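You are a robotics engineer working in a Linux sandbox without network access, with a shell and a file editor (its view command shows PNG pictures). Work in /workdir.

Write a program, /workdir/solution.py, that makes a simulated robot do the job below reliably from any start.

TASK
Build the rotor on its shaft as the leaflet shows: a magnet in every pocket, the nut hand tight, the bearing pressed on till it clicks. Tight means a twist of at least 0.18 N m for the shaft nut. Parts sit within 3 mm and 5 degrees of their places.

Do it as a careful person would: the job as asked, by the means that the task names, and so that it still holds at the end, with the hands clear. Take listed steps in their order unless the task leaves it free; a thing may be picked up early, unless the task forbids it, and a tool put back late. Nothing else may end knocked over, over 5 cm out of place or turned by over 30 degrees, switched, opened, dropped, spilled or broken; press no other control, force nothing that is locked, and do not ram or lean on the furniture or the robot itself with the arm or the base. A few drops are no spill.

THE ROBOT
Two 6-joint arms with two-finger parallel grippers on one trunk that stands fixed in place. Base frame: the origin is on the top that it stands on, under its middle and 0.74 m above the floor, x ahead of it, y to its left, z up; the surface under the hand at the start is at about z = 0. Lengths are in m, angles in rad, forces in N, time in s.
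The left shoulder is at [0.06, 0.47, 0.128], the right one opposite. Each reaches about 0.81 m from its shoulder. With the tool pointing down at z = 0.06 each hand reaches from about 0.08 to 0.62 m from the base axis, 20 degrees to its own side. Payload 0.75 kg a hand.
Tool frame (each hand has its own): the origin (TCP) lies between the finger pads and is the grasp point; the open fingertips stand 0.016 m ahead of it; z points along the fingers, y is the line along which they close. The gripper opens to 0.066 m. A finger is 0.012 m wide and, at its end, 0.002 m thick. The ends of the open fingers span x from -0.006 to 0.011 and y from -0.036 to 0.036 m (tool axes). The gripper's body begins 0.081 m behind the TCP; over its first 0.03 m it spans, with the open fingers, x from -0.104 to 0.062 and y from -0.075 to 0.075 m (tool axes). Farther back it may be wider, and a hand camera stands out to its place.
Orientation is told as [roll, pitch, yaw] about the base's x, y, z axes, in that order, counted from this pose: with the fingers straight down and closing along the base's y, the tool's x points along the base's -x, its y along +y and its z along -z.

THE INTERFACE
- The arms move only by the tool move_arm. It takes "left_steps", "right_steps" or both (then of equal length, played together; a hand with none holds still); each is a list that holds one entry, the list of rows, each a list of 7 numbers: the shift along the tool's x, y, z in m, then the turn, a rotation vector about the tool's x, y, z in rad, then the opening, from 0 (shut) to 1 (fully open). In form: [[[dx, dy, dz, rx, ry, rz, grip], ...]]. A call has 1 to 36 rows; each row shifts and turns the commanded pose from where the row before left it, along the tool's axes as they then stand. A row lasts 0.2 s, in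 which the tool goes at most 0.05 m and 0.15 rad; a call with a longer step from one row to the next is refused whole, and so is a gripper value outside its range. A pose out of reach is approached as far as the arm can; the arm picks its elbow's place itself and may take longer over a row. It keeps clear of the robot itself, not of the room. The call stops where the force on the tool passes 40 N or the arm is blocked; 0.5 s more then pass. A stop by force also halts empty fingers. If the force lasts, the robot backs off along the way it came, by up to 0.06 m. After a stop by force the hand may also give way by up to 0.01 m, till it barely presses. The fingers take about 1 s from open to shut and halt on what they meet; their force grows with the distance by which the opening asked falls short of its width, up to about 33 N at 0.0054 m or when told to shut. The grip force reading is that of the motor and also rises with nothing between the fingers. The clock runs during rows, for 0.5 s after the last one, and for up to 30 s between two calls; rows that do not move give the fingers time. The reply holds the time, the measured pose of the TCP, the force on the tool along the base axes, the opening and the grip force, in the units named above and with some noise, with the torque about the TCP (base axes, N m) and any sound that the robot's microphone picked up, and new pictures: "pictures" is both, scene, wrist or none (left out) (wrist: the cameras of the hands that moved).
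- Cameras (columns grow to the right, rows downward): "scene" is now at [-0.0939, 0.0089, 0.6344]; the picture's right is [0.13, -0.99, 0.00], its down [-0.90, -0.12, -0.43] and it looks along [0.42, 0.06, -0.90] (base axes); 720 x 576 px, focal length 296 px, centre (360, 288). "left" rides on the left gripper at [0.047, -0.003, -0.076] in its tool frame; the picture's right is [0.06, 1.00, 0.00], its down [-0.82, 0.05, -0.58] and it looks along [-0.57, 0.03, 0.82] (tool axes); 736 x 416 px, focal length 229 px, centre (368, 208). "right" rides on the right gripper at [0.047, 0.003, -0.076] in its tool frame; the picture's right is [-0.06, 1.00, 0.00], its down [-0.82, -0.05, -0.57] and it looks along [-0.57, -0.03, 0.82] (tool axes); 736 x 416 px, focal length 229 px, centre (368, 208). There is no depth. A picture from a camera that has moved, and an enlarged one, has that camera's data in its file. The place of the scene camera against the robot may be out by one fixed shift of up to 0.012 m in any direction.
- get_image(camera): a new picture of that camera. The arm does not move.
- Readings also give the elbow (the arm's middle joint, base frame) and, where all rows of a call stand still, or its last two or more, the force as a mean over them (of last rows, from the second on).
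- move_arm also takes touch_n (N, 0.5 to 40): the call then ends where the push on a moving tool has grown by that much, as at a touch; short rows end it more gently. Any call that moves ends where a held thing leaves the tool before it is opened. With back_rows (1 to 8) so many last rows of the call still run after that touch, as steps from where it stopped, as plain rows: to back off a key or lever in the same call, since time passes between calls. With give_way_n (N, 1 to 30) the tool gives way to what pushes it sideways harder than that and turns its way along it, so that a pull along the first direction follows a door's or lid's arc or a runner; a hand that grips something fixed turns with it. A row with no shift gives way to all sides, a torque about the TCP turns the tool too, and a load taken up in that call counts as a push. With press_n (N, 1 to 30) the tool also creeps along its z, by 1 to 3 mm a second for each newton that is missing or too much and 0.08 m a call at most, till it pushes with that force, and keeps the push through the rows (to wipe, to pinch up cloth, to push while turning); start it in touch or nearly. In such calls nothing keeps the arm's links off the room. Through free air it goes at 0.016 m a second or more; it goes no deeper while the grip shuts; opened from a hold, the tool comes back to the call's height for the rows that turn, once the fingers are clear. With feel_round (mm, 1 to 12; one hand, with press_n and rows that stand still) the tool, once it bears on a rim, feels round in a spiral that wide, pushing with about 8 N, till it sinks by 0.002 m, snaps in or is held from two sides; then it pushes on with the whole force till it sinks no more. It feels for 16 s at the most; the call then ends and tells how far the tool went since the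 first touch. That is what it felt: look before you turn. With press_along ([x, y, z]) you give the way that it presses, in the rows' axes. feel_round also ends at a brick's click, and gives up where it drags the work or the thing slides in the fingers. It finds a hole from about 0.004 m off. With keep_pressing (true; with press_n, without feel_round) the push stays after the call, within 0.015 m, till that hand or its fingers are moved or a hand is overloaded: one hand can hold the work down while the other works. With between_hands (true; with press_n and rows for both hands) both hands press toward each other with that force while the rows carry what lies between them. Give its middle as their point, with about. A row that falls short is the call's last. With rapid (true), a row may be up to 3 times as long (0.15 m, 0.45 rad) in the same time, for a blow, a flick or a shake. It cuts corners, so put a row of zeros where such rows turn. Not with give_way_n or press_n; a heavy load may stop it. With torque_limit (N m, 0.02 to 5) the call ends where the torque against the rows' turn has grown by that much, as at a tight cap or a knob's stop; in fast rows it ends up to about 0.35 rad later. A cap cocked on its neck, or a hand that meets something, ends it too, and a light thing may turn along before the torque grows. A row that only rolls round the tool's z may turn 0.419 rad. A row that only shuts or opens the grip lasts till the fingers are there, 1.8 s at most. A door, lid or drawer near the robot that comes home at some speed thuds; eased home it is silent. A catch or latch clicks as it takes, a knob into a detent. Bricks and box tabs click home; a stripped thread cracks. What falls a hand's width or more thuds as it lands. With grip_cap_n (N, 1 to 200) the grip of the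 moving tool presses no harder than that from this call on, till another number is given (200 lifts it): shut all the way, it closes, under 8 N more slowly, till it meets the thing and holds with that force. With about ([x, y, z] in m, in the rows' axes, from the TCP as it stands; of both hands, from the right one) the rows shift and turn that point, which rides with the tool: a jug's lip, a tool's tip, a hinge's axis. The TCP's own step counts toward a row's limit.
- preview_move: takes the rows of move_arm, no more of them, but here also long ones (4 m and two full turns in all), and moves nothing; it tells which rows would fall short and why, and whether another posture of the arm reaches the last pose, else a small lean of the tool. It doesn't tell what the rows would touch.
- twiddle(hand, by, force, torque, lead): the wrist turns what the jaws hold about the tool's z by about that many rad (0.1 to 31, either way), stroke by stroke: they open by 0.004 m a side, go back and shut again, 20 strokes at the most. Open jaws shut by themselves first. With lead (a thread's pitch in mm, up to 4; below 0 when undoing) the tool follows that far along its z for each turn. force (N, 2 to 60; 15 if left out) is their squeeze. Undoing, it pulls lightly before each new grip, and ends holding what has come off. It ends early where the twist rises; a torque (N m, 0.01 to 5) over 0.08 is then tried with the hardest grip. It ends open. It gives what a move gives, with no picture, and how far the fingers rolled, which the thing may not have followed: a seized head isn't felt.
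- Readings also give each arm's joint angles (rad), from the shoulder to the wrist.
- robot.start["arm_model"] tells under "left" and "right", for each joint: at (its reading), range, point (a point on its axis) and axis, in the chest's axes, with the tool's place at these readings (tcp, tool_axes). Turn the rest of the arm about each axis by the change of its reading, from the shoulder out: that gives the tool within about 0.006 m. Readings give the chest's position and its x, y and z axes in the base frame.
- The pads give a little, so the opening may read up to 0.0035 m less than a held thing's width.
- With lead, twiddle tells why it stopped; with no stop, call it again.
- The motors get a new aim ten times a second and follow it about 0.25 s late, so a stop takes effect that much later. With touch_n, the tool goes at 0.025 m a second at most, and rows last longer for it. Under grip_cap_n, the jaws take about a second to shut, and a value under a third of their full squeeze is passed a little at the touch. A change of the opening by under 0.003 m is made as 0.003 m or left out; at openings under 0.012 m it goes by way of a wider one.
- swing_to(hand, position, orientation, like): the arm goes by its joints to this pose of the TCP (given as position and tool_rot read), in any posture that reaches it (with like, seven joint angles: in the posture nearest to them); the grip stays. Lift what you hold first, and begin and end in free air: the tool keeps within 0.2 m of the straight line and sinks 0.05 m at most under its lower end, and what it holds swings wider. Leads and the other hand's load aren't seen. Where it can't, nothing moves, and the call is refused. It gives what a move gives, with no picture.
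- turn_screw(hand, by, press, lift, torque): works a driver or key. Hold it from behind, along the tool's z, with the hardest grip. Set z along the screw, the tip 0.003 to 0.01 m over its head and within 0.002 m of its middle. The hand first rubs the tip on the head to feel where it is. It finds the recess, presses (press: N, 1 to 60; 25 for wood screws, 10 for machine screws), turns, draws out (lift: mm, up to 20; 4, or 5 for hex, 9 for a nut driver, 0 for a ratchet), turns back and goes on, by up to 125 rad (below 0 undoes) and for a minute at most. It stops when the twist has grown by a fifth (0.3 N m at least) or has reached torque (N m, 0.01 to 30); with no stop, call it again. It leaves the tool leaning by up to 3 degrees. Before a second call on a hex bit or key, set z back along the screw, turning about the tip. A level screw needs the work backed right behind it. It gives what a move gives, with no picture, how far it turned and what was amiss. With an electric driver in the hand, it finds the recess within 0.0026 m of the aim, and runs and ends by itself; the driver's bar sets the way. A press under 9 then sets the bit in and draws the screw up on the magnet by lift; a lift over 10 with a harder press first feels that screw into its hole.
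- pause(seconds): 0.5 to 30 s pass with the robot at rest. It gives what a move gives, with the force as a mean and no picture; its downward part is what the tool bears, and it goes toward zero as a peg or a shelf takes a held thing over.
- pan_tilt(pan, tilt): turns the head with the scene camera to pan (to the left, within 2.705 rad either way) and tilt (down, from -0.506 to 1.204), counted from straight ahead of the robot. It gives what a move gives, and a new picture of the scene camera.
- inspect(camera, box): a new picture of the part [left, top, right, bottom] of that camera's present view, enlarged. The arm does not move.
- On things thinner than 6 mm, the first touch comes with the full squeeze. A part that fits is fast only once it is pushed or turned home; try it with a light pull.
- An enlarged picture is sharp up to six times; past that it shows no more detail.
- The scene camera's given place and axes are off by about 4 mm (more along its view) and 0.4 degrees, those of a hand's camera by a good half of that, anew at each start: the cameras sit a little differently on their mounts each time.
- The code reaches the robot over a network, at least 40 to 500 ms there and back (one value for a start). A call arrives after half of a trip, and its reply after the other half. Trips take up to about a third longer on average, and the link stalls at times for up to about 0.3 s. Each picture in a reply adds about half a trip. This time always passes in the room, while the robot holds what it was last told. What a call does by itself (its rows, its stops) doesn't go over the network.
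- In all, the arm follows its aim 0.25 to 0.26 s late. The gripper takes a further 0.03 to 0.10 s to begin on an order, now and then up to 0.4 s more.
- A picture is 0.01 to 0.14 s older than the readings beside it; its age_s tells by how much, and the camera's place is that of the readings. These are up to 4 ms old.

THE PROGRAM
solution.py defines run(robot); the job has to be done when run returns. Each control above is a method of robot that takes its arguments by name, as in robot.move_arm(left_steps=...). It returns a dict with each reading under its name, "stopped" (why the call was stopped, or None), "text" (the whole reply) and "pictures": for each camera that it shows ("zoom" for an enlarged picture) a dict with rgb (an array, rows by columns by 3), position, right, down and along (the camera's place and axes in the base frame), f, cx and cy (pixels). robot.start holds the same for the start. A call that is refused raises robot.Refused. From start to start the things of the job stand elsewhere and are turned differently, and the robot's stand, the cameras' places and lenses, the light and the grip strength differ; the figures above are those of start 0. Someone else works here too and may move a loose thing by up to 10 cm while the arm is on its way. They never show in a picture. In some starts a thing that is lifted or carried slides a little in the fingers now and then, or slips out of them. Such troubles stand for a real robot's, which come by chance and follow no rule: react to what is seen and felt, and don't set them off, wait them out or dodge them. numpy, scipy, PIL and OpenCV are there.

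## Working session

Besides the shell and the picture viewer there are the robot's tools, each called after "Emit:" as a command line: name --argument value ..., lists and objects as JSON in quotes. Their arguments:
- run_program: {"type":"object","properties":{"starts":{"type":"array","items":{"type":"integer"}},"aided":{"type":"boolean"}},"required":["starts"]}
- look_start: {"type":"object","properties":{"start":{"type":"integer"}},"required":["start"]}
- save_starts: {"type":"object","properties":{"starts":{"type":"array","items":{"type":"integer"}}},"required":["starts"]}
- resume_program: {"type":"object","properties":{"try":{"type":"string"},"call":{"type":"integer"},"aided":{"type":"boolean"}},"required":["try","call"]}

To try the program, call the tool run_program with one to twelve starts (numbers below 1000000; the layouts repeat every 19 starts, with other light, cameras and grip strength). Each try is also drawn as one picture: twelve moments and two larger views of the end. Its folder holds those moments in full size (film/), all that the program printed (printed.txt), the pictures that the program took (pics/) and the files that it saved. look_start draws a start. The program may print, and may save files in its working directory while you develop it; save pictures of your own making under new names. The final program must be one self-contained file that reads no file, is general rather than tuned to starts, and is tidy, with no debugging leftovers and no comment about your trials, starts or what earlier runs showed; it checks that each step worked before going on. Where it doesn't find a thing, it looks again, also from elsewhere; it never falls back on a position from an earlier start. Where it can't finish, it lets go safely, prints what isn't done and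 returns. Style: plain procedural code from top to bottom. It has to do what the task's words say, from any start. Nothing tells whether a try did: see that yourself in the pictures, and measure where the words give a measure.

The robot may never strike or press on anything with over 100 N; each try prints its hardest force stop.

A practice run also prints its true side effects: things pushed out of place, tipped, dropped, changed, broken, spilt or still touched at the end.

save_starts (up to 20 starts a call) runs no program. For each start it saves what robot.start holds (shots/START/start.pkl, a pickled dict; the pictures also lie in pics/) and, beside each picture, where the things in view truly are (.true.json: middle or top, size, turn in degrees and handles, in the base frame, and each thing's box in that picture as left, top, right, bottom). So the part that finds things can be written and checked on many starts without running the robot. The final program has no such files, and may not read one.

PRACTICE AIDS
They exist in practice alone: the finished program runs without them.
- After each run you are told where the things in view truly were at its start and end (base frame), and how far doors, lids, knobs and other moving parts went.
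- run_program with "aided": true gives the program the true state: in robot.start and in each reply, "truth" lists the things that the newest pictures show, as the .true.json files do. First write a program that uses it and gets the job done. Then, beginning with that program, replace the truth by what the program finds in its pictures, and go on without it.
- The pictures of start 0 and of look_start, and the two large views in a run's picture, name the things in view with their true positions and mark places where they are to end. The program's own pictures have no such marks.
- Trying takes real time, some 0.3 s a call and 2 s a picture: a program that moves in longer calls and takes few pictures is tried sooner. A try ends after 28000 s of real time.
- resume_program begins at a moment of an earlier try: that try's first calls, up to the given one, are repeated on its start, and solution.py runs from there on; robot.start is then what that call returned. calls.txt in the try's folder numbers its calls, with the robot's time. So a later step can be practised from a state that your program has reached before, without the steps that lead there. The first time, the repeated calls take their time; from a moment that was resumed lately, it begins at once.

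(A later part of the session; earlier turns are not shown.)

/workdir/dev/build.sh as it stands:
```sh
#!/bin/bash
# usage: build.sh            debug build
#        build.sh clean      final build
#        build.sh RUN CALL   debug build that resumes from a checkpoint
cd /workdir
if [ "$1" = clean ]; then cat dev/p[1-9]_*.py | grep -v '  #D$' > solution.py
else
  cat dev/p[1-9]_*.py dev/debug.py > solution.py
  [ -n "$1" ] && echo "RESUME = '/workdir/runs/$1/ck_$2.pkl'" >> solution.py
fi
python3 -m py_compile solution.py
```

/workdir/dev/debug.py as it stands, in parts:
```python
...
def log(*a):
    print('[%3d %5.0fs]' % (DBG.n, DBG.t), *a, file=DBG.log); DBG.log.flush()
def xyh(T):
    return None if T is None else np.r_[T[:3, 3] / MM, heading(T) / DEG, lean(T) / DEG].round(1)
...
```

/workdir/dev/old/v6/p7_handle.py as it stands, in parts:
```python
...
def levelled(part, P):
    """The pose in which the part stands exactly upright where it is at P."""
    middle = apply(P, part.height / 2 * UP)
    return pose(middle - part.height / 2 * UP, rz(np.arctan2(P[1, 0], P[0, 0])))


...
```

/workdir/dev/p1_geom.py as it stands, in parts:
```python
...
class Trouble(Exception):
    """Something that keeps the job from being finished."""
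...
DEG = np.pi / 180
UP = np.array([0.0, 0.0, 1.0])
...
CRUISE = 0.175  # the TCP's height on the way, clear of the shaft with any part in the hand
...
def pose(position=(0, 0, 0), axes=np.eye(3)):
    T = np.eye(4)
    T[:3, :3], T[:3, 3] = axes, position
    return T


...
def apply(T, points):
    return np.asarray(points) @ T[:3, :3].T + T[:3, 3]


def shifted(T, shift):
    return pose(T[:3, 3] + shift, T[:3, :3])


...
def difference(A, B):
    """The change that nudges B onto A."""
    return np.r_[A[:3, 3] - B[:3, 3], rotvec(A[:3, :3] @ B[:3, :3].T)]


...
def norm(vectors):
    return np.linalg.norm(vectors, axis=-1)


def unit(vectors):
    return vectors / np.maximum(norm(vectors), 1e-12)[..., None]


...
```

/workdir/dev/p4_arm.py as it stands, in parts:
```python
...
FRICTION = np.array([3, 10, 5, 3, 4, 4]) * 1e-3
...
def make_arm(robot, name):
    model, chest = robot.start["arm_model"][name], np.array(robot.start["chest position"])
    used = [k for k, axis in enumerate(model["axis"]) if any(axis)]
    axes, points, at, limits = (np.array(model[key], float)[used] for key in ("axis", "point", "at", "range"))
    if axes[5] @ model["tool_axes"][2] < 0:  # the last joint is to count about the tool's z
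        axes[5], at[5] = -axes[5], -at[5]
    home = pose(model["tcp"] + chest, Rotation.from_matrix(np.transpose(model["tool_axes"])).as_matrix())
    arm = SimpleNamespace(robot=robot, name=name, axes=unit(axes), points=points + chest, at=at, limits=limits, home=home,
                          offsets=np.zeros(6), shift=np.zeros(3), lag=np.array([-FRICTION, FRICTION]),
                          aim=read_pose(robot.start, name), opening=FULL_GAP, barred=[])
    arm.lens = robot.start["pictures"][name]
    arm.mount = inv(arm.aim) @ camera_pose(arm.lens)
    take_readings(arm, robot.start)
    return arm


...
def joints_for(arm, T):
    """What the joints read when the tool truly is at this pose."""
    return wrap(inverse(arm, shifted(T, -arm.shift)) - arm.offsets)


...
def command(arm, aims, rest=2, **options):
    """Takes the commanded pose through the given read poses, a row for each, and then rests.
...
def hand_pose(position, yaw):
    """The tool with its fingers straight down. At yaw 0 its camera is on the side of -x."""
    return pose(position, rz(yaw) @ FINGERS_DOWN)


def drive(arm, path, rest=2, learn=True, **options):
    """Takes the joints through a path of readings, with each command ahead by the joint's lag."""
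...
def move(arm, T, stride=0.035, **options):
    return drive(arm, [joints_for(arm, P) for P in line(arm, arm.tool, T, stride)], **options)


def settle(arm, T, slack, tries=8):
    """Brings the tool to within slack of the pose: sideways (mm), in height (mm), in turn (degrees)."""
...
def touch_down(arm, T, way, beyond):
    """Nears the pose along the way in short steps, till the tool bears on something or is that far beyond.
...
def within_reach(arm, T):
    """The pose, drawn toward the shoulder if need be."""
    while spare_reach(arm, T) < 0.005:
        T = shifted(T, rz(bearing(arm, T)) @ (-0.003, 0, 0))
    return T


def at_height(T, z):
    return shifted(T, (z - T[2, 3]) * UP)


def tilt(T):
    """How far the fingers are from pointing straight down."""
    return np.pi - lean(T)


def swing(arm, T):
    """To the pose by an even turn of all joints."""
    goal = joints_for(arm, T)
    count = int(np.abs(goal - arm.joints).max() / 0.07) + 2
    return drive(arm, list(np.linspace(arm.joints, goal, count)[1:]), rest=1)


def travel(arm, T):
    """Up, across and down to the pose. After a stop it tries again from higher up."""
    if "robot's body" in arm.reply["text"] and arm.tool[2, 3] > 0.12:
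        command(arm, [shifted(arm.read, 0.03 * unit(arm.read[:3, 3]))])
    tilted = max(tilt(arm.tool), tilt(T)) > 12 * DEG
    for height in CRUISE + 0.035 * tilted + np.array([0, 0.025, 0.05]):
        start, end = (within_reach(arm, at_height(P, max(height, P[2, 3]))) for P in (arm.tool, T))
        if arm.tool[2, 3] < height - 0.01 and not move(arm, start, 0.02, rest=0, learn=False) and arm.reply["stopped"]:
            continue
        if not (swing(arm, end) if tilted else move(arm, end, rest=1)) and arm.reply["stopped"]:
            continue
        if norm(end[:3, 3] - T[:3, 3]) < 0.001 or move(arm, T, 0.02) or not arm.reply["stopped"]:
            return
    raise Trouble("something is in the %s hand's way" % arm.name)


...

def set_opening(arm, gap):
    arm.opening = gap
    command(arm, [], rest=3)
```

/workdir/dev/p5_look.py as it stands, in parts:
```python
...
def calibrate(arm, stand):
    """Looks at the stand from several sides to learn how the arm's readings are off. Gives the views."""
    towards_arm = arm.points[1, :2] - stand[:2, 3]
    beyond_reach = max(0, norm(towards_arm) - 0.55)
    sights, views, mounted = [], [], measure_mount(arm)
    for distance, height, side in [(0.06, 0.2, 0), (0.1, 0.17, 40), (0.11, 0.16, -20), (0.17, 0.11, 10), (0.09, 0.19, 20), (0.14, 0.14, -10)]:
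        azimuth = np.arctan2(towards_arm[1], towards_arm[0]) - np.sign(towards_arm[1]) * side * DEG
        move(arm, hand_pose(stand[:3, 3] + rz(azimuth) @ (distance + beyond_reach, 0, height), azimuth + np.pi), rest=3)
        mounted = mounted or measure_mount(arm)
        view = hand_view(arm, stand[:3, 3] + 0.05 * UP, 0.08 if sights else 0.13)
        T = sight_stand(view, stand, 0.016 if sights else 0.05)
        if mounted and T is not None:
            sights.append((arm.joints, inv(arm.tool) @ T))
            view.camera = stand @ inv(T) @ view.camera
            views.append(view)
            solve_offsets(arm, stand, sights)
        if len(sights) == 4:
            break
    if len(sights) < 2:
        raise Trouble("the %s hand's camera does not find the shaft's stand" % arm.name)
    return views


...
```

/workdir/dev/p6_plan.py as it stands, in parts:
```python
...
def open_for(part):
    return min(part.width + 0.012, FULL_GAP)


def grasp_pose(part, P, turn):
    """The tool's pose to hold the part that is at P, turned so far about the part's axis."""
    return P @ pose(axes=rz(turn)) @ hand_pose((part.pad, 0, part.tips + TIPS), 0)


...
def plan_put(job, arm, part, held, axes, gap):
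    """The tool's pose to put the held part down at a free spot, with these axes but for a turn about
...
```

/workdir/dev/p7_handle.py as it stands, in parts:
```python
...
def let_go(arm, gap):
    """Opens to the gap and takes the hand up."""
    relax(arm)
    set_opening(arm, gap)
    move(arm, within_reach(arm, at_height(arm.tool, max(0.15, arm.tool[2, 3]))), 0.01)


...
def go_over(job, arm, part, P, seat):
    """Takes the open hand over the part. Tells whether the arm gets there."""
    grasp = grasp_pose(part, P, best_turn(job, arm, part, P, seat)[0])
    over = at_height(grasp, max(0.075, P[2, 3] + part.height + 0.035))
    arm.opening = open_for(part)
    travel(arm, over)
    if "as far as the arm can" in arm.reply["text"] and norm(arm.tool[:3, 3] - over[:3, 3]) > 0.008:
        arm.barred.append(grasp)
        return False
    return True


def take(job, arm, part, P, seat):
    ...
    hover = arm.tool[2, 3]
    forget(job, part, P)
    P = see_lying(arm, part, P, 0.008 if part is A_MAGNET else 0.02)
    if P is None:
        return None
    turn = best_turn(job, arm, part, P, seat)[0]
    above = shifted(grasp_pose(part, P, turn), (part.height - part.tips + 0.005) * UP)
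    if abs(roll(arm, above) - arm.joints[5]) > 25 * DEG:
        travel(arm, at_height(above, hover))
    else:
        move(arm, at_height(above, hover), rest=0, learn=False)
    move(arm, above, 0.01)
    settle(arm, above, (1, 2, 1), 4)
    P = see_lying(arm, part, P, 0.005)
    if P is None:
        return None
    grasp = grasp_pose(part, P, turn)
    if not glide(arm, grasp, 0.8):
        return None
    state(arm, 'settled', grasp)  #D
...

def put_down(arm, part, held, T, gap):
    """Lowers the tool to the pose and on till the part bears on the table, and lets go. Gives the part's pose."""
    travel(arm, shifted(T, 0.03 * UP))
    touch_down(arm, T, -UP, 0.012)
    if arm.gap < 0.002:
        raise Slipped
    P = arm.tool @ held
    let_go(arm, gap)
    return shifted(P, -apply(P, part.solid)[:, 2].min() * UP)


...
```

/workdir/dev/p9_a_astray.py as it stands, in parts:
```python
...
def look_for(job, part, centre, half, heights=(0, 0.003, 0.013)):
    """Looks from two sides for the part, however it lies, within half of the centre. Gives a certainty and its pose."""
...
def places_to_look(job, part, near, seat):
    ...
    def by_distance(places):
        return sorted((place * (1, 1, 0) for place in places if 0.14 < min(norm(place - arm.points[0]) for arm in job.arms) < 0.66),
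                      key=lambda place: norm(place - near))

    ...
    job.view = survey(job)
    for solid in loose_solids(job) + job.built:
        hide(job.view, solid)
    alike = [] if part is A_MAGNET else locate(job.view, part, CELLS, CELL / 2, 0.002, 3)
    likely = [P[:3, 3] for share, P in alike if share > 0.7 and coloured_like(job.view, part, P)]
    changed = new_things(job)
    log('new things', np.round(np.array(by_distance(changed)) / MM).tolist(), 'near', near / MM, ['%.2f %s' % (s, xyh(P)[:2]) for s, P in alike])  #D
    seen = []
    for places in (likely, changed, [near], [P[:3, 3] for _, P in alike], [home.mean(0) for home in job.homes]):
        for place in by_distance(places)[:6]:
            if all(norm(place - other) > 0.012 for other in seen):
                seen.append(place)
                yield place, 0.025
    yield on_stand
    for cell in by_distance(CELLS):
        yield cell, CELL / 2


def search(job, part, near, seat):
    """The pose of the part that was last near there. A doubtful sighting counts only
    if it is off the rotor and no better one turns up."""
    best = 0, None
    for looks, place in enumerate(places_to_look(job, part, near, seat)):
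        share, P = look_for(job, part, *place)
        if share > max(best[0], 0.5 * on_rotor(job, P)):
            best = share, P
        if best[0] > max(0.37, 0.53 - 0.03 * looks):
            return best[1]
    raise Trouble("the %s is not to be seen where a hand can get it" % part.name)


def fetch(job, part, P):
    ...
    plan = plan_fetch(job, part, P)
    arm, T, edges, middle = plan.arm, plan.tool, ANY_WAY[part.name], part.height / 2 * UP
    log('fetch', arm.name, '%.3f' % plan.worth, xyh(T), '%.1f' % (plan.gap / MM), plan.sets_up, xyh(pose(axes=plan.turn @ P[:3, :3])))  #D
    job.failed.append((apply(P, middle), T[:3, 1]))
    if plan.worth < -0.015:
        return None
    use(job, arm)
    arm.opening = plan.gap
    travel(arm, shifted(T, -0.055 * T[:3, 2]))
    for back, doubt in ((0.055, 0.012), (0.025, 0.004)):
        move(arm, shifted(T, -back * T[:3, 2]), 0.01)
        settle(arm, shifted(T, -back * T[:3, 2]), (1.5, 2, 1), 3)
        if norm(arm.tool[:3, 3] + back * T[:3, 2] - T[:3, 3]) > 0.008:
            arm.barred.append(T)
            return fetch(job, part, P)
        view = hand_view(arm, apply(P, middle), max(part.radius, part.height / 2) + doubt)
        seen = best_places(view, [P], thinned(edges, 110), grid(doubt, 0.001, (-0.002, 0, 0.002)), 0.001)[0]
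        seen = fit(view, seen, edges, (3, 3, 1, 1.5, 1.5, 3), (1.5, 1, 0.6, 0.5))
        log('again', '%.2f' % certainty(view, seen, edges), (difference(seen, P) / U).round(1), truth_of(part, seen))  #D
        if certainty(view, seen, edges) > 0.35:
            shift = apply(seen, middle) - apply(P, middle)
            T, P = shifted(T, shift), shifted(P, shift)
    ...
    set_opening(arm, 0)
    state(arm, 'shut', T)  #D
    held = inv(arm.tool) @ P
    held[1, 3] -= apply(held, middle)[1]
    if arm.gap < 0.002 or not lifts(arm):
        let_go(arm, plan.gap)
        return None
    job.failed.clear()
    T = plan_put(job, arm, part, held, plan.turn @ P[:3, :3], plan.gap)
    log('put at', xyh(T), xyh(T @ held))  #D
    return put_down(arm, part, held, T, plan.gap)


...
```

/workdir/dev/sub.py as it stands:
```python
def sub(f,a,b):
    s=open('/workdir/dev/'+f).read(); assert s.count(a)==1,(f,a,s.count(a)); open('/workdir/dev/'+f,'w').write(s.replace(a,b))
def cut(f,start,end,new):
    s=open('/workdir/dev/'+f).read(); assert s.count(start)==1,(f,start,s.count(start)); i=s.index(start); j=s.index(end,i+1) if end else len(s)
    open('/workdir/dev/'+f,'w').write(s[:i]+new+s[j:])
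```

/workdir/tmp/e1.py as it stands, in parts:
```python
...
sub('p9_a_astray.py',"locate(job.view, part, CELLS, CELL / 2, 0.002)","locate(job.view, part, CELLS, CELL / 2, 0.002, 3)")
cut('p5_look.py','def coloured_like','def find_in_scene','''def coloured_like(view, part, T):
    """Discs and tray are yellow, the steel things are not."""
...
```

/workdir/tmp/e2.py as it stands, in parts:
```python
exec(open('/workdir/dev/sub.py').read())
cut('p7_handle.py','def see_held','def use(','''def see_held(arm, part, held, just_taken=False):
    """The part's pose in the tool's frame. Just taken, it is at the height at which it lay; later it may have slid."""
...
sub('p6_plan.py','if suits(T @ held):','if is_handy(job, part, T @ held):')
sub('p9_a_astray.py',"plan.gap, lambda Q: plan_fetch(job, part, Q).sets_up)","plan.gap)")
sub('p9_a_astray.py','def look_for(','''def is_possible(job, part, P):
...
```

```bash
cd /workdir; cat > tmp/e3.py <<'E'
exec(open('/workdir/dev/sub.py').read())
cut('p4_arm.py','def swing(','def set_opening(','''def is_at(arm, T, slack):
    return norm(difference(T, arm.tool) * np.repeat((1, 0.1), 3)) < slack


def cross(arm, T):
    """Through free air to the pose: on a straight line or, with tilted fingers, by an even turn of all joints."""
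    if max(tilt(arm.tool), tilt(T)) < 12 * DEG:
        return move(arm, T, rest=1)
    goal = joints_for(arm, T)
    count = int(np.abs(goal - arm.joints).max() / 0.07) + 2
    return drive(arm, list(np.linspace(arm.joints, goal, count)[1:]), rest=1)


def gets_to(arm, T):
    """Up, across and down to the pose. After a stop it tries again from higher up, and by way of
    the open middle where the robot's own body is in the way. Tells whether the hand got there."""
    for height in CRUISE + 0.035 * (max(tilt(arm.tool), tilt(T)) > 12 * DEG) + np.array([0, 0.025, 0.05]):
        if "robot's body" in arm.reply["text"] and arm.tool[2, 3] > 0.15:
            command(arm, [shifted(arm.read, 0.04 * unit(arm.read[:3, 3] * (1, 1, 0) + (0.05, 0, 0)) + 0.015 * UP)])
            cross(arm, hand_pose((0.24, 0.15 * arm.side, 0.21), 0))
        start, end = (within_reach(arm, at_height(P, max(height, P[2, 3]))) for P in (arm.tool, T))
        if arm.tool[2, 3] < height - 0.01 and not move(arm, start, 0.02, rest=0, learn=False) and arm.reply["stopped"]:
            continue
        if not cross(arm, end) and (arm.reply["stopped"] or not is_at(arm, end, 0.03)):
            continue
        if norm(end[:3, 3] - T[:3, 3]) < 0.001 or move(arm, T, 0.02):
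            return True
        if not arm.reply["stopped"]:
            return is_at(arm, T, 0.012)
    return False


def travel(arm, T):
    if not gets_to(arm, T):
        raise Trouble("something is in the %s hand's way" % arm.name)


def park(arm):
    place = hand_pose((0.27, 0.44 * arm.side, 0.22), 0)
    if norm(arm.tool[:3, 3] - place[:3, 3]) > 0.04:
        travel(arm, place)


''')
sub('p4_arm.py','''arm = SimpleNamespace(robot=robot, name=name, axes=unit(axes), points=points + chest, at=at, limits=limits, home=home,
                          offsets''','''arm = SimpleNamespace(robot=robot, name=name, side=1 if name == "left" else -1, axes=unit(axes), points=points + chest,
                          at=at, limits=limits, home=home, offsets''')
sub('p4_arm.py','''offsets=np.zeros(6), shift=np.zeros(3), lag=np.array([-FRICTION, FRICTION]),
                          aim=''','''offsets=np.zeros(6), shift=np.zeros(3),
                          lag=np.array([-FRICTION, FRICTION]), aim=''')
sub('p5_look.py','np.sign(towards_arm[1]) * side * DEG','arm.side * aside * DEG')
sub('p5_look.py','for distance, height, side in','for distance, height, aside in')
sub('p7_handle.py','''    travel(arm, over)
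    if "as far as the arm can" in arm.reply["text"] and norm(arm.tool[:3, 3] - over[:3, 3]) > 0.008:
        arm.barred.append(grasp)
        return False
    return True
''','''    if gets_to(arm, over):
        return True
    arm.barred.append(grasp)
    return False
''')
sub('p7_handle.py','''        travel(arm, at_height(above, hover))
    else:
        move(arm, at_height(above, hover), rest=0, learn=False)
''','''        if not gets_to(arm, at_height(above, hover)):
            arm.barred.append(grasp_pose(part, P, turn))
            return None
    else:
        move(arm, at_height(above, hover), rest=0, learn=False)
''')
cut('p7_handle.py','def put_down(','@@END','') if False else None
s=open('/workdir/dev/p7_handle.py').read(); i=s.index('def put_down(')
open('/workdir/dev/p7_handle.py','w').write(s[:i]+'''def put_down(job, arm, part, held, axes, gap):
    """Sets the held part on a free spot, with these axes but for a turn about the vertical. Gives its pose."""
    for _ in range(4):
        T = plan_put(job, arm, part, held, axes, gap)
        log('put at', xyh(T), xyh(T @ held))  #D
        if gets_to(arm, shifted(T, 0.03 * UP)):
            touch_down(arm, T, -UP, 0.012)
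        if arm.gap < 0.002:
            raise Slipped
        if is_at(arm, T, 0.018):
            P = arm.tool @ held
            let_go(arm, gap)
            return shifted(P, -apply(P, part.solid)[:, 2].min() * UP)
        arm.barred.append(T)
    raise Trouble("the %s hand finds no place to put the %s down" % (arm.name, part.name))


def relay(job, arm, part, held):
    """Puts the upright part down where either hand can take it."""
    job.lying[part.name].append(levelled(part, put_down(job, arm, part, held, np.eye(3), open_for(part))))


''')
sub('p9_a_astray.py','''    T = plan_put(job, arm, part, held, plan.turn @ P[:3, :3], plan.gap)
    log('put at', xyh(T), xyh(T @ held))  #D
    return put_down(arm, part, held, T, plan.gap)
''','''    return put_down(job, arm, part, held, plan.turn @ P[:3, :3], plan.gap)
''')
sub('p9_a_astray.py','''    travel(arm, shifted(T, -0.055 * T[:3, 2]))
    for back, doubt in ((0.055, 0.012), (0.025, 0.004)):
        move(arm, shifted(T, -back * T[:3, 2]), 0.01)
        settle(arm, shifted(T, -back * T[:3, 2]), (1.5, 2, 1), 3)
        if norm(arm.tool[:3, 3] + back * T[:3, 2] - T[:3, 3]) > 0.008:
''','''    arrived = gets_to(arm, shifted(T, -0.055 * T[:3, 2]))
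    for back, doubt in ((0.055, 0.012), (0.025, 0.004)):
        if arrived:
            move(arm, shifted(T, -back * T[:3, 2]), 0.01)
            settle(arm, shifted(T, -back * T[:3, 2]), (1.5, 2, 1), 3)
        if not is_at(arm, shifted(T, -back * T[:3, 2]), 0.01):
''')
sub('p9_a_astray.py','''        travel(arm, T)
        command(arm, [])''','''        if not gets_to(arm, T):
            arm.barred.append(T)
            return look_for(job, part, centre, half, heights)
        command(arm, [])''')
sub('p9_a_astray.py','''(likely, changed, [near], [P[:3, 3] for _, P in alike], [home.mean(0) for home in job.homes]):
        for place in by_distance(places)[:6]:''','''(likely, changed + [near], [P[:3, 3] for _, P in alike], [home.mean(0) for home in job.homes]):
        for place in by_distance(places)[:7]:''')
sub('p9_a_astray.py','max(0.37, 0.53 - 0.03 * looks)','max(0.37, 0.54 - 0.012 * looks)')
E
python3 tmp/e3.py; grep -n "travel(" dev/p*.py | cut -c1-150
```

```text
dev/p4_arm.py:257:def travel(arm, T):
dev/p4_arm.py:265:        travel(arm, place)
dev/p8_mount.py:47:    travel(arm, at_height(seat, SHAFT_TIP + 0.018) @ inv(held))
dev/p8_mount.py:71:    travel(arm, at_height(seat, STACK_TOP + 0.02) @ inv(held))
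dev/p8_mount.py:200:        travel(arm, rolled(arm, over_shaft(job, 0.135), low))
dev/p8_mount.py:229:        travel(arm, shifted(T, 0.02 * UP))
dev/p9_z_run.py:98:        travel(arm, shifted(T, 0.02 * UP))
```

```bash
cd /workdir; cat > tmp/e3.py <<'E'
exec(open('/workdir/dev/sub.py').read())
sub('p4_arm.py','''            return is_at(arm, T, 0.012)
    return False
''','''            return is_at(arm, T, 0.012)
    if arm.reply["stopped"]:
        raise Trouble("something is in the %s hand's way" % arm.name)
    return False
''')
sub('p4_arm.py','''    if not gets_to(arm, T):
        raise Trouble("something is in the %s hand's way" % arm.name)
''','''    if not gets_to(arm, T):
        raise Trouble("the %s arm does not reach far enough" % arm.name)
''')
E
python3 tmp/e3.py; dev/build.sh; cat tmp/drop.py >> solution.py; echo "SEED=1; ORDER=['disc','stack','nut','magnet','bearing','disc']" >> solution.py
```

```text
(no output)
```

Emit:
run_program --starts '[70,71,72,73,74,75,76,77,78,79]' --aided true

```text
start 70: the program ran to its end; ended at 1168 s after 596 calls; force stops 0; side effects: none; picture: runs/035_start70/film.png
truly, at the start (base frame, m): lamination stack middle [0.207, 0.055, 0.016], turned 51.0 degrees; brass end disc middle [0.065, 0.092, 0.017], turned -120.0 degrees; brass end disc middle [0.065, 0.188, 0.017], turned -40.0 degrees; magnet blank middle [0.072, -0.19, 0.02], turned -90.0 degrees; magnet blank middle [0.072, -0.24, 0.02], turned -90.0 degrees; magnet blank middle [0.072, -0.29, 0.02], turned -90.0 degrees; magnet blank middle [0.128, -0.19, 0.02], turned -90.0 degrees; magnet blank middle [0.128, -0.24, 0.02], turned -90.0 degrees; magnet blank middle [0.128, -0.29, 0.02], turned -90.0 degrees; shaft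 nut middle [0.211, -0.283, 0.005], turned -143.0 degrees; rotor bearing middle [0.228, -0.351, 0.005], turned -149.0 degrees; clipboard middle [0.365, 0.41, 0.009], turned -95.0 degrees
truly, at the end (base frame, m): lamination stack middle [0.216, 0.077, 0.016], turned 52.0 degrees; brass end disc middle [0.235, -0.037, 0.003], turned 37.0 degrees; brass end disc middle [0.065, 0.188, 0.017], turned -40.0 degrees; magnet blank middle [0.02, -0.063, 0.003], turned 143.0 degrees; magnet blank middle [0.072, -0.24, 0.02], turned -90.0 degrees; magnet blank middle [0.072, -0.29, 0.02], turned -90.0 degrees; magnet blank middle [0.128, -0.19, 0.02], turned -90.0 degrees; magnet blank middle [0.128, -0.24, 0.02], turned -90.0 degrees; magnet blank middle [0.128, -0.29, 0.02], turned -90.0 degrees; shaft nut middle [0.167, -0.316, 0.005], turned 154.0 degrees; rotor bearing middle [0.228, -0.351, 0.005], turned -149.0 degrees; clipboard middle [0.365, 0.41, 0.009], turned -95.0 degrees; rotor leaflet middle [0.408, -0.009, 0.133], turned -84.0 degrees
disc ok 54; stack ok 19; nut ok 20; magnet FAILED the magnet is not to be seen where a hand can get it;

start 71: the program ran to its end; ended at 819 s after 409 calls; force stops 0; side effects: rotor stack was dropped, not set down; rotor disc was dropped, not set down; picture: runs/035_start71/film.png
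truly, at the start (base frame, m): lamination stack middle [0.274, 0.128, 0.016], turned -19.0 degrees; brass end disc middle [0.165, 0.092, 0.017], turned -120.0 degrees; brass end disc middle [0.165, 0.188, 0.017], turned -40.0 degrees; magnet blank middle [0.172, -0.19, 0.02], turned -90.0 degrees; magnet blank middle [0.172, -0.24, 0.02], turned -90.0 degrees; magnet blank middle [0.172, -0.29, 0.02], turned -90.0 degrees; magnet blank middle [0.228, -0.19, 0.02], turned -90.0 degrees; magnet blank middle [0.228, -0.24, 0.02], turned -90.0 degrees; magnet blank middle [0.228, -0.29, 0.02], turned -90.0 degrees; shaft nut middle [0.14, 0.022, 0.005], turned -144.0 degrees; rotor bearing middle [0.335, -0.379, 0.005], turned -127.0 degrees; clipboard middle [0.465, 0.41, 0.009], turned -95.0 degrees; rotor leaflet middle [0.452, -0.073, 0.133], turned -95.0 degrees
truly, at the end (base frame, m): lamination stack middle [0.263, 0.112, 0.016], turned 49.0 degrees; brass end disc middle [0.165, 0.092, 0.017], turned -120.0 degrees; brass end disc middle [0.233, 0.062, 0.003], turned 74.0 degrees; magnet blank middle [0.075, -0.084, 0.016], turned 145.0 degrees; magnet blank middle [0.172, -0.24, 0.02], turned -90.0 degrees; magnet blank middle [0.172, -0.29, 0.02], turned -90.0 degrees; magnet blank middle [0.228, -0.19, 0.02], turned -90.0 degrees; magnet blank middle [0.228, -0.24, 0.02], turned -90.0 degrees; magnet blank middle [0.228, -0.29, 0.02], turned -90.0 degrees; shaft nut middle [0.151, 0.021, 0.005], turned -161.0 degrees; rotor bearing middle [0.216, -0.122, 0.005], turned -126.0 degrees; rotor leaflet middle [0.452, -0.073, 0.133], turned -95.0 degrees; clipboard middle [0.465, 0.41, 0.009], turned -95.0 degrees
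disc ok 59; stack ok 18; nut ok 18; magnet ok 104; bearing ok 18; disc ok 19;

start 72: the program ran to its end; ended at 621 s after 420 calls; force stops 0; side effects: none; picture: runs/035_start72/film.png
truly, at the start (base frame, m): lamination stack middle [0.357, 0.018, 0.016], turned 147.0 degrees; brass end disc middle [0.215, 0.142, 0.017], turned -120.0 degrees; brass end disc middle [0.215, 0.238, 0.017], turned -40.0 degrees; magnet blank middle [0.222, -0.14, 0.02], turned -90.0 degrees; magnet blank middle [0.222, -0.19, 0.02], turned -90.0 degrees; magnet blank middle [0.222, -0.24, 0.02], turned -90.0 degrees; magnet blank middle [0.278, -0.14, 0.02], turned -90.0 degrees; magnet blank middle [0.278, -0.19, 0.02], turned -90.0 degrees; magnet blank middle [0.278, -0.24, 0.02], turned -90.0 degrees; shaft nut middle [0.368, -0.286, 0.005], turned 49.0 degrees; rotor bearing middle [0.119, -0.108, 0.005], turned 40.0 degrees; rotor leaflet middle [0.535, 0.067, 0.133], turned -95.0 degrees
truly, at the end (base frame, m): 
disc ok 51; stack ok 19; nut ok 19; magnet ok 85; bearing ok 68; disc ok 19;

start 73: the program ran to its end; ended at 728 s after 387 calls; force stops 0; side effects: rotor disc was dropped, not set down; rotor stack was dropped, not set down; picture: runs/035_start73/film.png
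truly, at the start (base frame, m): lamination stack middle [0.018, 0.264, 0.016], turned 97.0 degrees; brass end disc middle [0.114, 0.144, 0.017], turned -116.0 degrees; brass end disc middle [0.115, 0.238, 0.017], turned -40.0 degrees; magnet blank middle [0.122, -0.14, 0.02], turned -90.0 degrees; magnet blank middle [0.122, -0.19, 0.02], turned -90.0 degrees; magnet blank middle [0.122, -0.24, 0.02], turned -90.0 degrees; magnet blank middle [0.178, -0.14, 0.02], turned -90.0 degrees; magnet blank middle [0.178, -0.19, 0.02], turned -90.0 degrees; magnet blank middle [0.178, -0.24, 0.02], turned -90.0 degrees; shaft nut middle [0.206, 0.066, 0.005], turned 176.0 degrees; rotor bearing middle [0.247, -0.266, 0.005], turned 11.0 degrees; clipboard middle [0.415, 0.46, 0.009], turned -95.0 degrees; rotor leaflet middle [0.458, 0.04, 0.133], turned -103.0 degrees
truly, at the end (base frame, m): lamination stack middle [0.03, 0.261, 0.016], turned 95.0 degrees; brass end disc middle [0.301, 0.031, 0.003], turned -33.0 degrees; brass end disc middle [0.115, 0.238, 0.017], turned -40.0 degrees; magnet blank middle [0.122, -0.14, 0.02], turned -90.0 degrees; magnet blank middle [0.122, -0.19, 0.02], turned -90.0 degrees; magnet blank middle [0.122, -0.24, 0.02], turned -90.0 degrees; magnet blank middle [0.178, -0.14, 0.02], turned -90.0 degrees; magnet blank middle [0.177, -0.189, 0.02], turned -90.0 degrees; magnet blank middle [0.274, -0.064, 0.016], turned 86.0 degrees; shaft nut middle [0.222, 0.119, 0.005], turned -180.0 degrees; rotor bearing middle [0.254, -0.279, 0.005], turned 11.0 degrees; rotor leaflet middle [0.458, 0.04, 0.133], turned -103.0 degrees
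disc ok 52; stack ok 19; nut ok 18; magnet ok 61; bearing ok 19; disc ok 50;

start 74: the program ran to its end; ended at 413 s after 231 calls; force stops 1, the hardest at 48 N; side effects: rotor shaft is still touched; picture: runs/035_start74/film.png
truly, at the start (base frame, m): lamination stack middle [0.283, 0.265, 0.016], turned 147.0 degrees; brass end disc middle [0.165, 0.142, 0.017], turned -120.0 degrees; brass end disc middle [0.165, 0.238, 0.017], turned -40.0 degrees; magnet blank middle [0.172, -0.14, 0.02], turned -90.0 degrees; magnet blank middle [0.172, -0.19, 0.02], turned -90.0 degrees; magnet blank middle [0.172, -0.24, 0.02], turned -90.0 degrees; magnet blank middle [0.228, -0.14, 0.02], turned -90.0 degrees; magnet blank middle [0.228, -0.19, 0.02], turned -90.0 degrees; magnet blank middle [0.228, -0.24, 0.02], turned -90.0 degrees; shaft nut middle [0.272, 0.032, 0.005], turned 125.0 degrees; rotor bearing middle [0.019, -0.109, 0.005], turned -141.0 degrees; rotor leaflet middle [0.449, -0.125, 0.133], turned -97.0 degrees
truly, at the end (base frame, m): lamination stack middle [0.243, 0.111, 0.016], turned 124.0 degrees; brass end disc middle [0.075, 0.089, 0.003], turned 178.0 degrees; brass end disc middle [0.165, 0.238, 0.017], turned -40.0 degrees; magnet blank middle [0.172, -0.14, 0.02], turned -90.0 degrees; magnet blank middle [0.172, -0.19, 0.02], turned -90.0 degrees; magnet blank middle [0.172, -0.24, 0.02], turned -90.0 degrees; magnet blank middle [0.228, -0.14, 0.02], turned -90.0 degrees; magnet blank middle [0.228, -0.19, 0.02], turned -90.0 degrees; magnet blank middle [0.228, -0.24, 0.02], turned -90.0 degrees; shaft nut middle [0.241, 0.013, 0.017], turned 125.0 degrees; rotor bearing middle [0.019, -0.109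, 0.005], turned -141.0 degrees; rotor leaflet middle [0.449, -0.125, 0.133], turned -97.0 degrees
disc ok 47; stack ok 60; nut FAILED there is no room to put the nut down;

start 75: the program ran to its end; ended at 1263 s after 687 calls; force stops 0; side effects: rotor stack was dropped, not set down; rotor disc was dropped, not set down; picture: runs/035_start75/film.png
truly, at the start (base frame, m): lamination stack middle [0.262, 0.049, 0.016], turned 82.0 degrees; brass end disc middle [0.117, 0.142, 0.017], turned -106.0 degrees; brass end disc middle [0.115, 0.238, 0.017], turned -40.0 degrees; magnet blank middle [0.122, -0.14, 0.02], turned -90.0 degrees; magnet blank middle [0.122, -0.19, 0.02], turned -90.0 degrees; magnet blank middle [0.122, -0.24, 0.02], turned -90.0 degrees; magnet blank middle [0.178, -0.14, 0.02], turned -90.0 degrees; magnet blank middle [0.178, -0.19, 0.02], turned -90.0 degrees; magnet blank middle [0.178, -0.24, 0.02], turned -90.0 degrees; shaft nut middle [-0.024, -0.243, 0.005], turned -52.0 degrees; rotor bearing middle [0.277, -0.251, 0.005], turned 83.0 degrees; clipboard middle [0.415, 0.46, 0.009], turned -95.0 degrees
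truly, at the end (base frame, m): lamination stack middle [0.316, 0.036, 0.016], turned 145.0 degrees; brass end disc middle [0.292, -0.035, 0.003], turned 104.0 degrees; brass end disc middle [0.115, 0.238, 0.017], turned -40.0 degrees; magnet blank middle [0.122, -0.14, 0.02], turned -90.0 degrees; magnet blank middle [0.122, -0.19, 0.02], turned -90.0 degrees; magnet blank middle [0.122, -0.24, 0.02], turned -90.0 degrees; magnet blank middle [0.053, -0.079, 0.016], turned -150.0 degrees; magnet blank middle [0.178, -0.19, 0.02], turned -90.0 degrees; magnet blank middle [0.178, -0.24, 0.02], turned -90.0 degrees; shaft nut middle [-0.025, -0.22, 0.005], turned -49.0 degrees; rotor bearing middle [0.196, -0.077, 0.005], turned 81.0 degrees; rotor leaflet middle [0.478, 0.019, 0.133], turned -100.0 degrees
disc ok 48; stack ok 321; nut ok 19; magnet ok 61; bearing ok 18; disc ok 52;

start 76: the program ran to its end; ended at 666 s after 397 calls; force stops 0; side effects: none; picture: runs/035_start76/film.png
truly, at the start (base frame, m): lamination stack middle [0.351, 0.041, 0.016], turned 68.0 degrees; brass end disc middle [0.215, 0.142, 0.017], turned -120.0 degrees; brass end disc middle [0.215, 0.238, 0.017], turned -40.0 degrees; magnet blank middle [0.222, -0.14, 0.02], turned -90.0 degrees; magnet blank middle [0.222, -0.19, 0.02], turned -90.0 degrees; magnet blank middle [0.222, -0.24, 0.02], turned -90.0 degrees; magnet blank middle [0.278, -0.14, 0.02], turned -90.0 degrees; magnet blank middle [0.278, -0.19, 0.02], turned -90.0 degrees; magnet blank middle [0.278, -0.24, 0.02], turned -90.0 degrees; shaft nut middle [0.348, -0.096, 0.005], turned 174.0 degrees; rotor bearing middle [0.109, -0.245, 0.005], turned -10.0 degrees; rotor leaflet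 middle [0.521, 0.073, 0.133], turned -95.0 degrees
truly, at the end (base frame, m): lamination stack middle [0.457, -0.067, 0.027], turned 169.0 degrees; brass end disc middle [0.167, 0.145, 0.003], turned 55.0 degrees; brass end disc middle [0.215, 0.238, 0.017], turned -40.0 degrees; magnet blank middle [0.222, -0.14, 0.02], turned -90.0 degrees; magnet blank middle [0.222, -0.19, 0.02], turned -90.0 degrees; magnet blank middle [0.222, -0.24, 0.02], turned -90.0 degrees; magnet blank middle [0.278, -0.14, 0.02], turned -90.0 degrees; magnet blank middle [0.278, -0.19, 0.02], turned -90.0 degrees; magnet blank middle [0.278, -0.24, 0.02], turned -90.0 degrees; shaft nut middle [0.348, -0.096, 0.005], turned 174.0 degrees; rotor bearing middle [0.109, -0.245, 0.005], turned -10.0 degrees
disc ok 19; stack FAILED the stack is not to be seen where a hand can get it;

start 77: the program ran to its end; ended at 200 s after 139 calls; force stops 0; side effects: rotor stack is still touched; picture: runs/035_start77/film.png
truly, at the start (base frame, m): lamination stack middle [0.375, -0.094, 0.016], turned 15.0 degrees; brass end disc middle [0.215, 0.142, 0.017], turned -120.0 degrees; brass end disc middle [0.215, 0.238, 0.017], turned -40.0 degrees; magnet blank middle [0.222, -0.14, 0.02], turned -90.0 degrees; magnet blank middle [0.222, -0.19, 0.02], turned -90.0 degrees; magnet blank middle [0.222, -0.24, 0.02], turned -90.0 degrees; magnet blank middle [0.278, -0.14, 0.02], turned -90.0 degrees; magnet blank middle [0.278, -0.19, 0.02], turned -90.0 degrees; magnet blank middle [0.278, -0.24, 0.02], turned -90.0 degrees; shaft nut middle [0.375, 0.137, 0.005], turned -79.0 degrees; rotor bearing middle [0.061, -0.094, 0.005], turned 24.0 degrees; rotor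 leaflet middle [0.525, -0.009, 0.133], turned -89.0 degrees
truly, at the end (base frame, m): lamination stack middle [0.377, -0.016, 0.022], turned 14.0 degrees; brass end disc middle [0.224, 0.088, 0.003], turned 140.0 degrees; brass end disc middle [0.215, 0.238, 0.017], turned -40.0 degrees; magnet blank middle [0.222, -0.14, 0.02], turned -90.0 degrees; magnet blank middle [0.222, -0.19, 0.02], turned -90.0 degrees; magnet blank middle [0.222, -0.24, 0.02], turned -90.0 degrees; magnet blank middle [0.278, -0.14, 0.02], turned -90.0 degrees; magnet blank middle [0.278, -0.19, 0.02], turned -90.0 degrees; magnet blank middle [0.278, -0.24, 0.02], turned -90.0 degrees; shaft nut middle [0.375, 0.137, 0.005], turned -79.0 degrees; rotor bearing middle [0.061, -0.094, 0.005], turned 24.0 degrees; rotor leaflet middle [0.534, -0.007, 0.133], turned -87.0 degrees
disc ok 18; stack FAILED something is in the left hand's way;

start 78: the program ran to its end; ended at 358 s after 223 calls; force stops 0; side effects: rotor nut is still touched; picture: runs/035_start78/film.png
truly, at the start (base frame, m): lamination stack middle [0.249, 0.264, 0.016], turned 140.0 degrees; brass end disc middle [0.114, 0.24, 0.017], turned -127.0 degrees; brass end disc middle [0.115, 0.338, 0.017], turned -40.0 degrees; magnet blank middle [0.122, -0.04, 0.02], turned -90.0 degrees; magnet blank middle [0.122, -0.09, 0.02], turned -90.0 degrees; magnet blank middle [0.122, -0.14, 0.02], turned -90.0 degrees; magnet blank middle [0.178, -0.04, 0.02], turned -90.0 degrees; magnet blank middle [0.178, -0.09, 0.02], turned -90.0 degrees; magnet blank middle [0.178, -0.14, 0.02], turned -90.0 degrees; shaft nut middle [0.107, -0.213, 0.005], turned -80.0 degrees; rotor bearing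 middle [0.255, 0.038, 0.005], turned -30.0 degrees; rotor leaflet middle [0.43, 0.022, 0.133], turned -92.0 degrees; clipboard middle [0.415, 0.56, 0.009], turned -95.0 degrees
truly, at the end (base frame, m): lamination stack middle [0.269, 0.168, 0.016], turned 144.0 degrees; brass end disc middle [0.037, 0.322, 0.003], turned 147.0 degrees; brass end disc middle [0.115, 0.338, 0.017], turned -40.0 degrees; magnet blank middle [0.12, -0.09, 0.02], turned -90.0 degrees; magnet blank middle [0.122, -0.14, 0.02], turned -90.0 degrees; magnet blank middle [0.178, -0.09, 0.02], turned -90.0 degrees; magnet blank middle [0.178, -0.14, 0.02], turned -90.0 degrees; shaft nut middle [0.251, -0.06, 0.039], turned -82.0 degrees; rotor bearing middle [0.255, 0.038, 0.005], turned -30.0 degrees; rotor leaflet middle [0.43, 0.022, 0.133], turned -92.0 degrees
disc ok 20; stack ok 29; nut FAILED there is no room to put the nut down;

start 79: the program ran to its end; ended at 665 s after 397 calls; force stops 0; side effects: none; picture: runs/035_start79/film.png
truly, at the start (base frame, m): lamination stack middle [0.286, 0.175, 0.016], turned -36.0 degrees; brass end disc middle [0.165, 0.142, 0.017], turned -120.0 degrees; brass end disc middle [0.167, 0.238, 0.017], turned -44.0 degrees; magnet blank middle [0.172, -0.14, 0.02], turned -90.0 degrees; magnet blank middle [0.172, -0.19, 0.02], turned -90.0 degrees; magnet blank middle [0.172, -0.24, 0.02], turned -90.0 degrees; magnet blank middle [0.228, -0.14, 0.02], turned -90.0 degrees; magnet blank middle [0.228, -0.19, 0.02], turned -90.0 degrees; magnet blank middle [0.228, -0.24, 0.02], turned -90.0 degrees; shaft nut middle [0.36, -0.293, 0.005], turned -162.0 degrees; rotor bearing middle [0.319, 0.057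, 0.005], turned -38.0 degrees; rotor leaflet middle [0.513, -0.037, 0.133], turned -87.0 degrees
truly, at the end (base frame, m): lamination stack middle [0.218, 0.142, 0.016], turned -26.0 degrees; brass end disc middle [0.163, 0.142, 0.017], turned -108.0 degrees; brass end disc middle [0.111, 0.223, 0.003], turned 51.0 degrees; magnet blank middle [0.172, -0.14, 0.02], turned -90.0 degrees; magnet blank middle [0.172, -0.19, 0.02], turned -90.0 degrees; magnet blank middle [0.172, -0.24, 0.02], turned -90.0 degrees; magnet blank middle [0.228, -0.14, 0.02], turned -90.0 degrees; magnet blank middle [0.093, -0.089, 0.016], turned 26.0 degrees; magnet blank middle [0.228, -0.24, 0.02], turned -90.0 degrees; shaft nut middle [0.333, -0.03, 0.005], turned 119.0 degrees; rotor bearing middle [0.252, 0.113, 0.005], turned -46.0 degrees; clipboard middle [0.465, 0.46, 0.009], turned -95.0 degrees
disc ok 19; stack ok 18; nut ok 74; magnet ok 83; bearing ok 24; disc ok 19;
```

```bash
cd /workdir; ls runs | tail -15; wc -l dev/p*.py; ls dev tmp | head -100
```

```text
034_start65
034_start66
034_start67
034_start68
034_start69
035_start70
035_start71
035_start72
035_start73
035_start74
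035_start75
035_start76
035_start77
035_start78
035_start79
  106 dev/p1_geom.py
  171 dev/p2_models.py
  219 dev/p3_vision.py
  274 dev/p4_arm.py
  151 dev/p5_look.py
  196 dev/p6_plan.py
  151 dev/p7_handle.py
  247 dev/p8_mount.py
  236 dev/p9_a_astray.py
  123 dev/p9_z_run.py
 1874 total
dev:
build.sh
check.py
dbg.py
debug.py
exp.sh
lg.sh
lib.py
looks.py
old
p1_geom.py
p2_models.py
p3_vision.py
p4_arm.py
p5_look.py
p6_plan.py
p7_handle.py
p8_mount.py
p9_a_astray.py
p9_z_run.py
rl.sh
show.py
sub.py
sum.sh

tmp:
C.npy
a.png
a.py
a0.py
a0.txt
a1.py
a2.py
b.png
ba.py
ba1.py
ba2.py
ba3.py
ba4.py
ba5.py
bearing.png
cache
cam.py
cams.pkl
collect.py
disc.png
drop.py
e1.py
e2.py
e3.py
ev.py
feat.pkl
feat.py
fleft.png
fright.png
kin.py
m.png
m2.png
mont.py
nut.png
o0.txt
o1.txt
o16.txt
o2.txt
o3.txt
ov.py
ov0.png
ov12.png
ov18.png
ov6.png
prof.py
res0.pkl
res1.pkl
res_a0.pkl
res_a1.pkl
res_a2.pkl
sc.py
sc2.py
sc3.py
sc4.py
stack.png
sw_0.pkl
sw_16.pkl
sw_3.pkl
t1.py
t10.py
t11.py
t12.py
t13.py
t14.py
t15.py
t16.py
t17.py
t18.py
t19.py
t2.py
t20.py
t21.py
t22.py
t23.py
```

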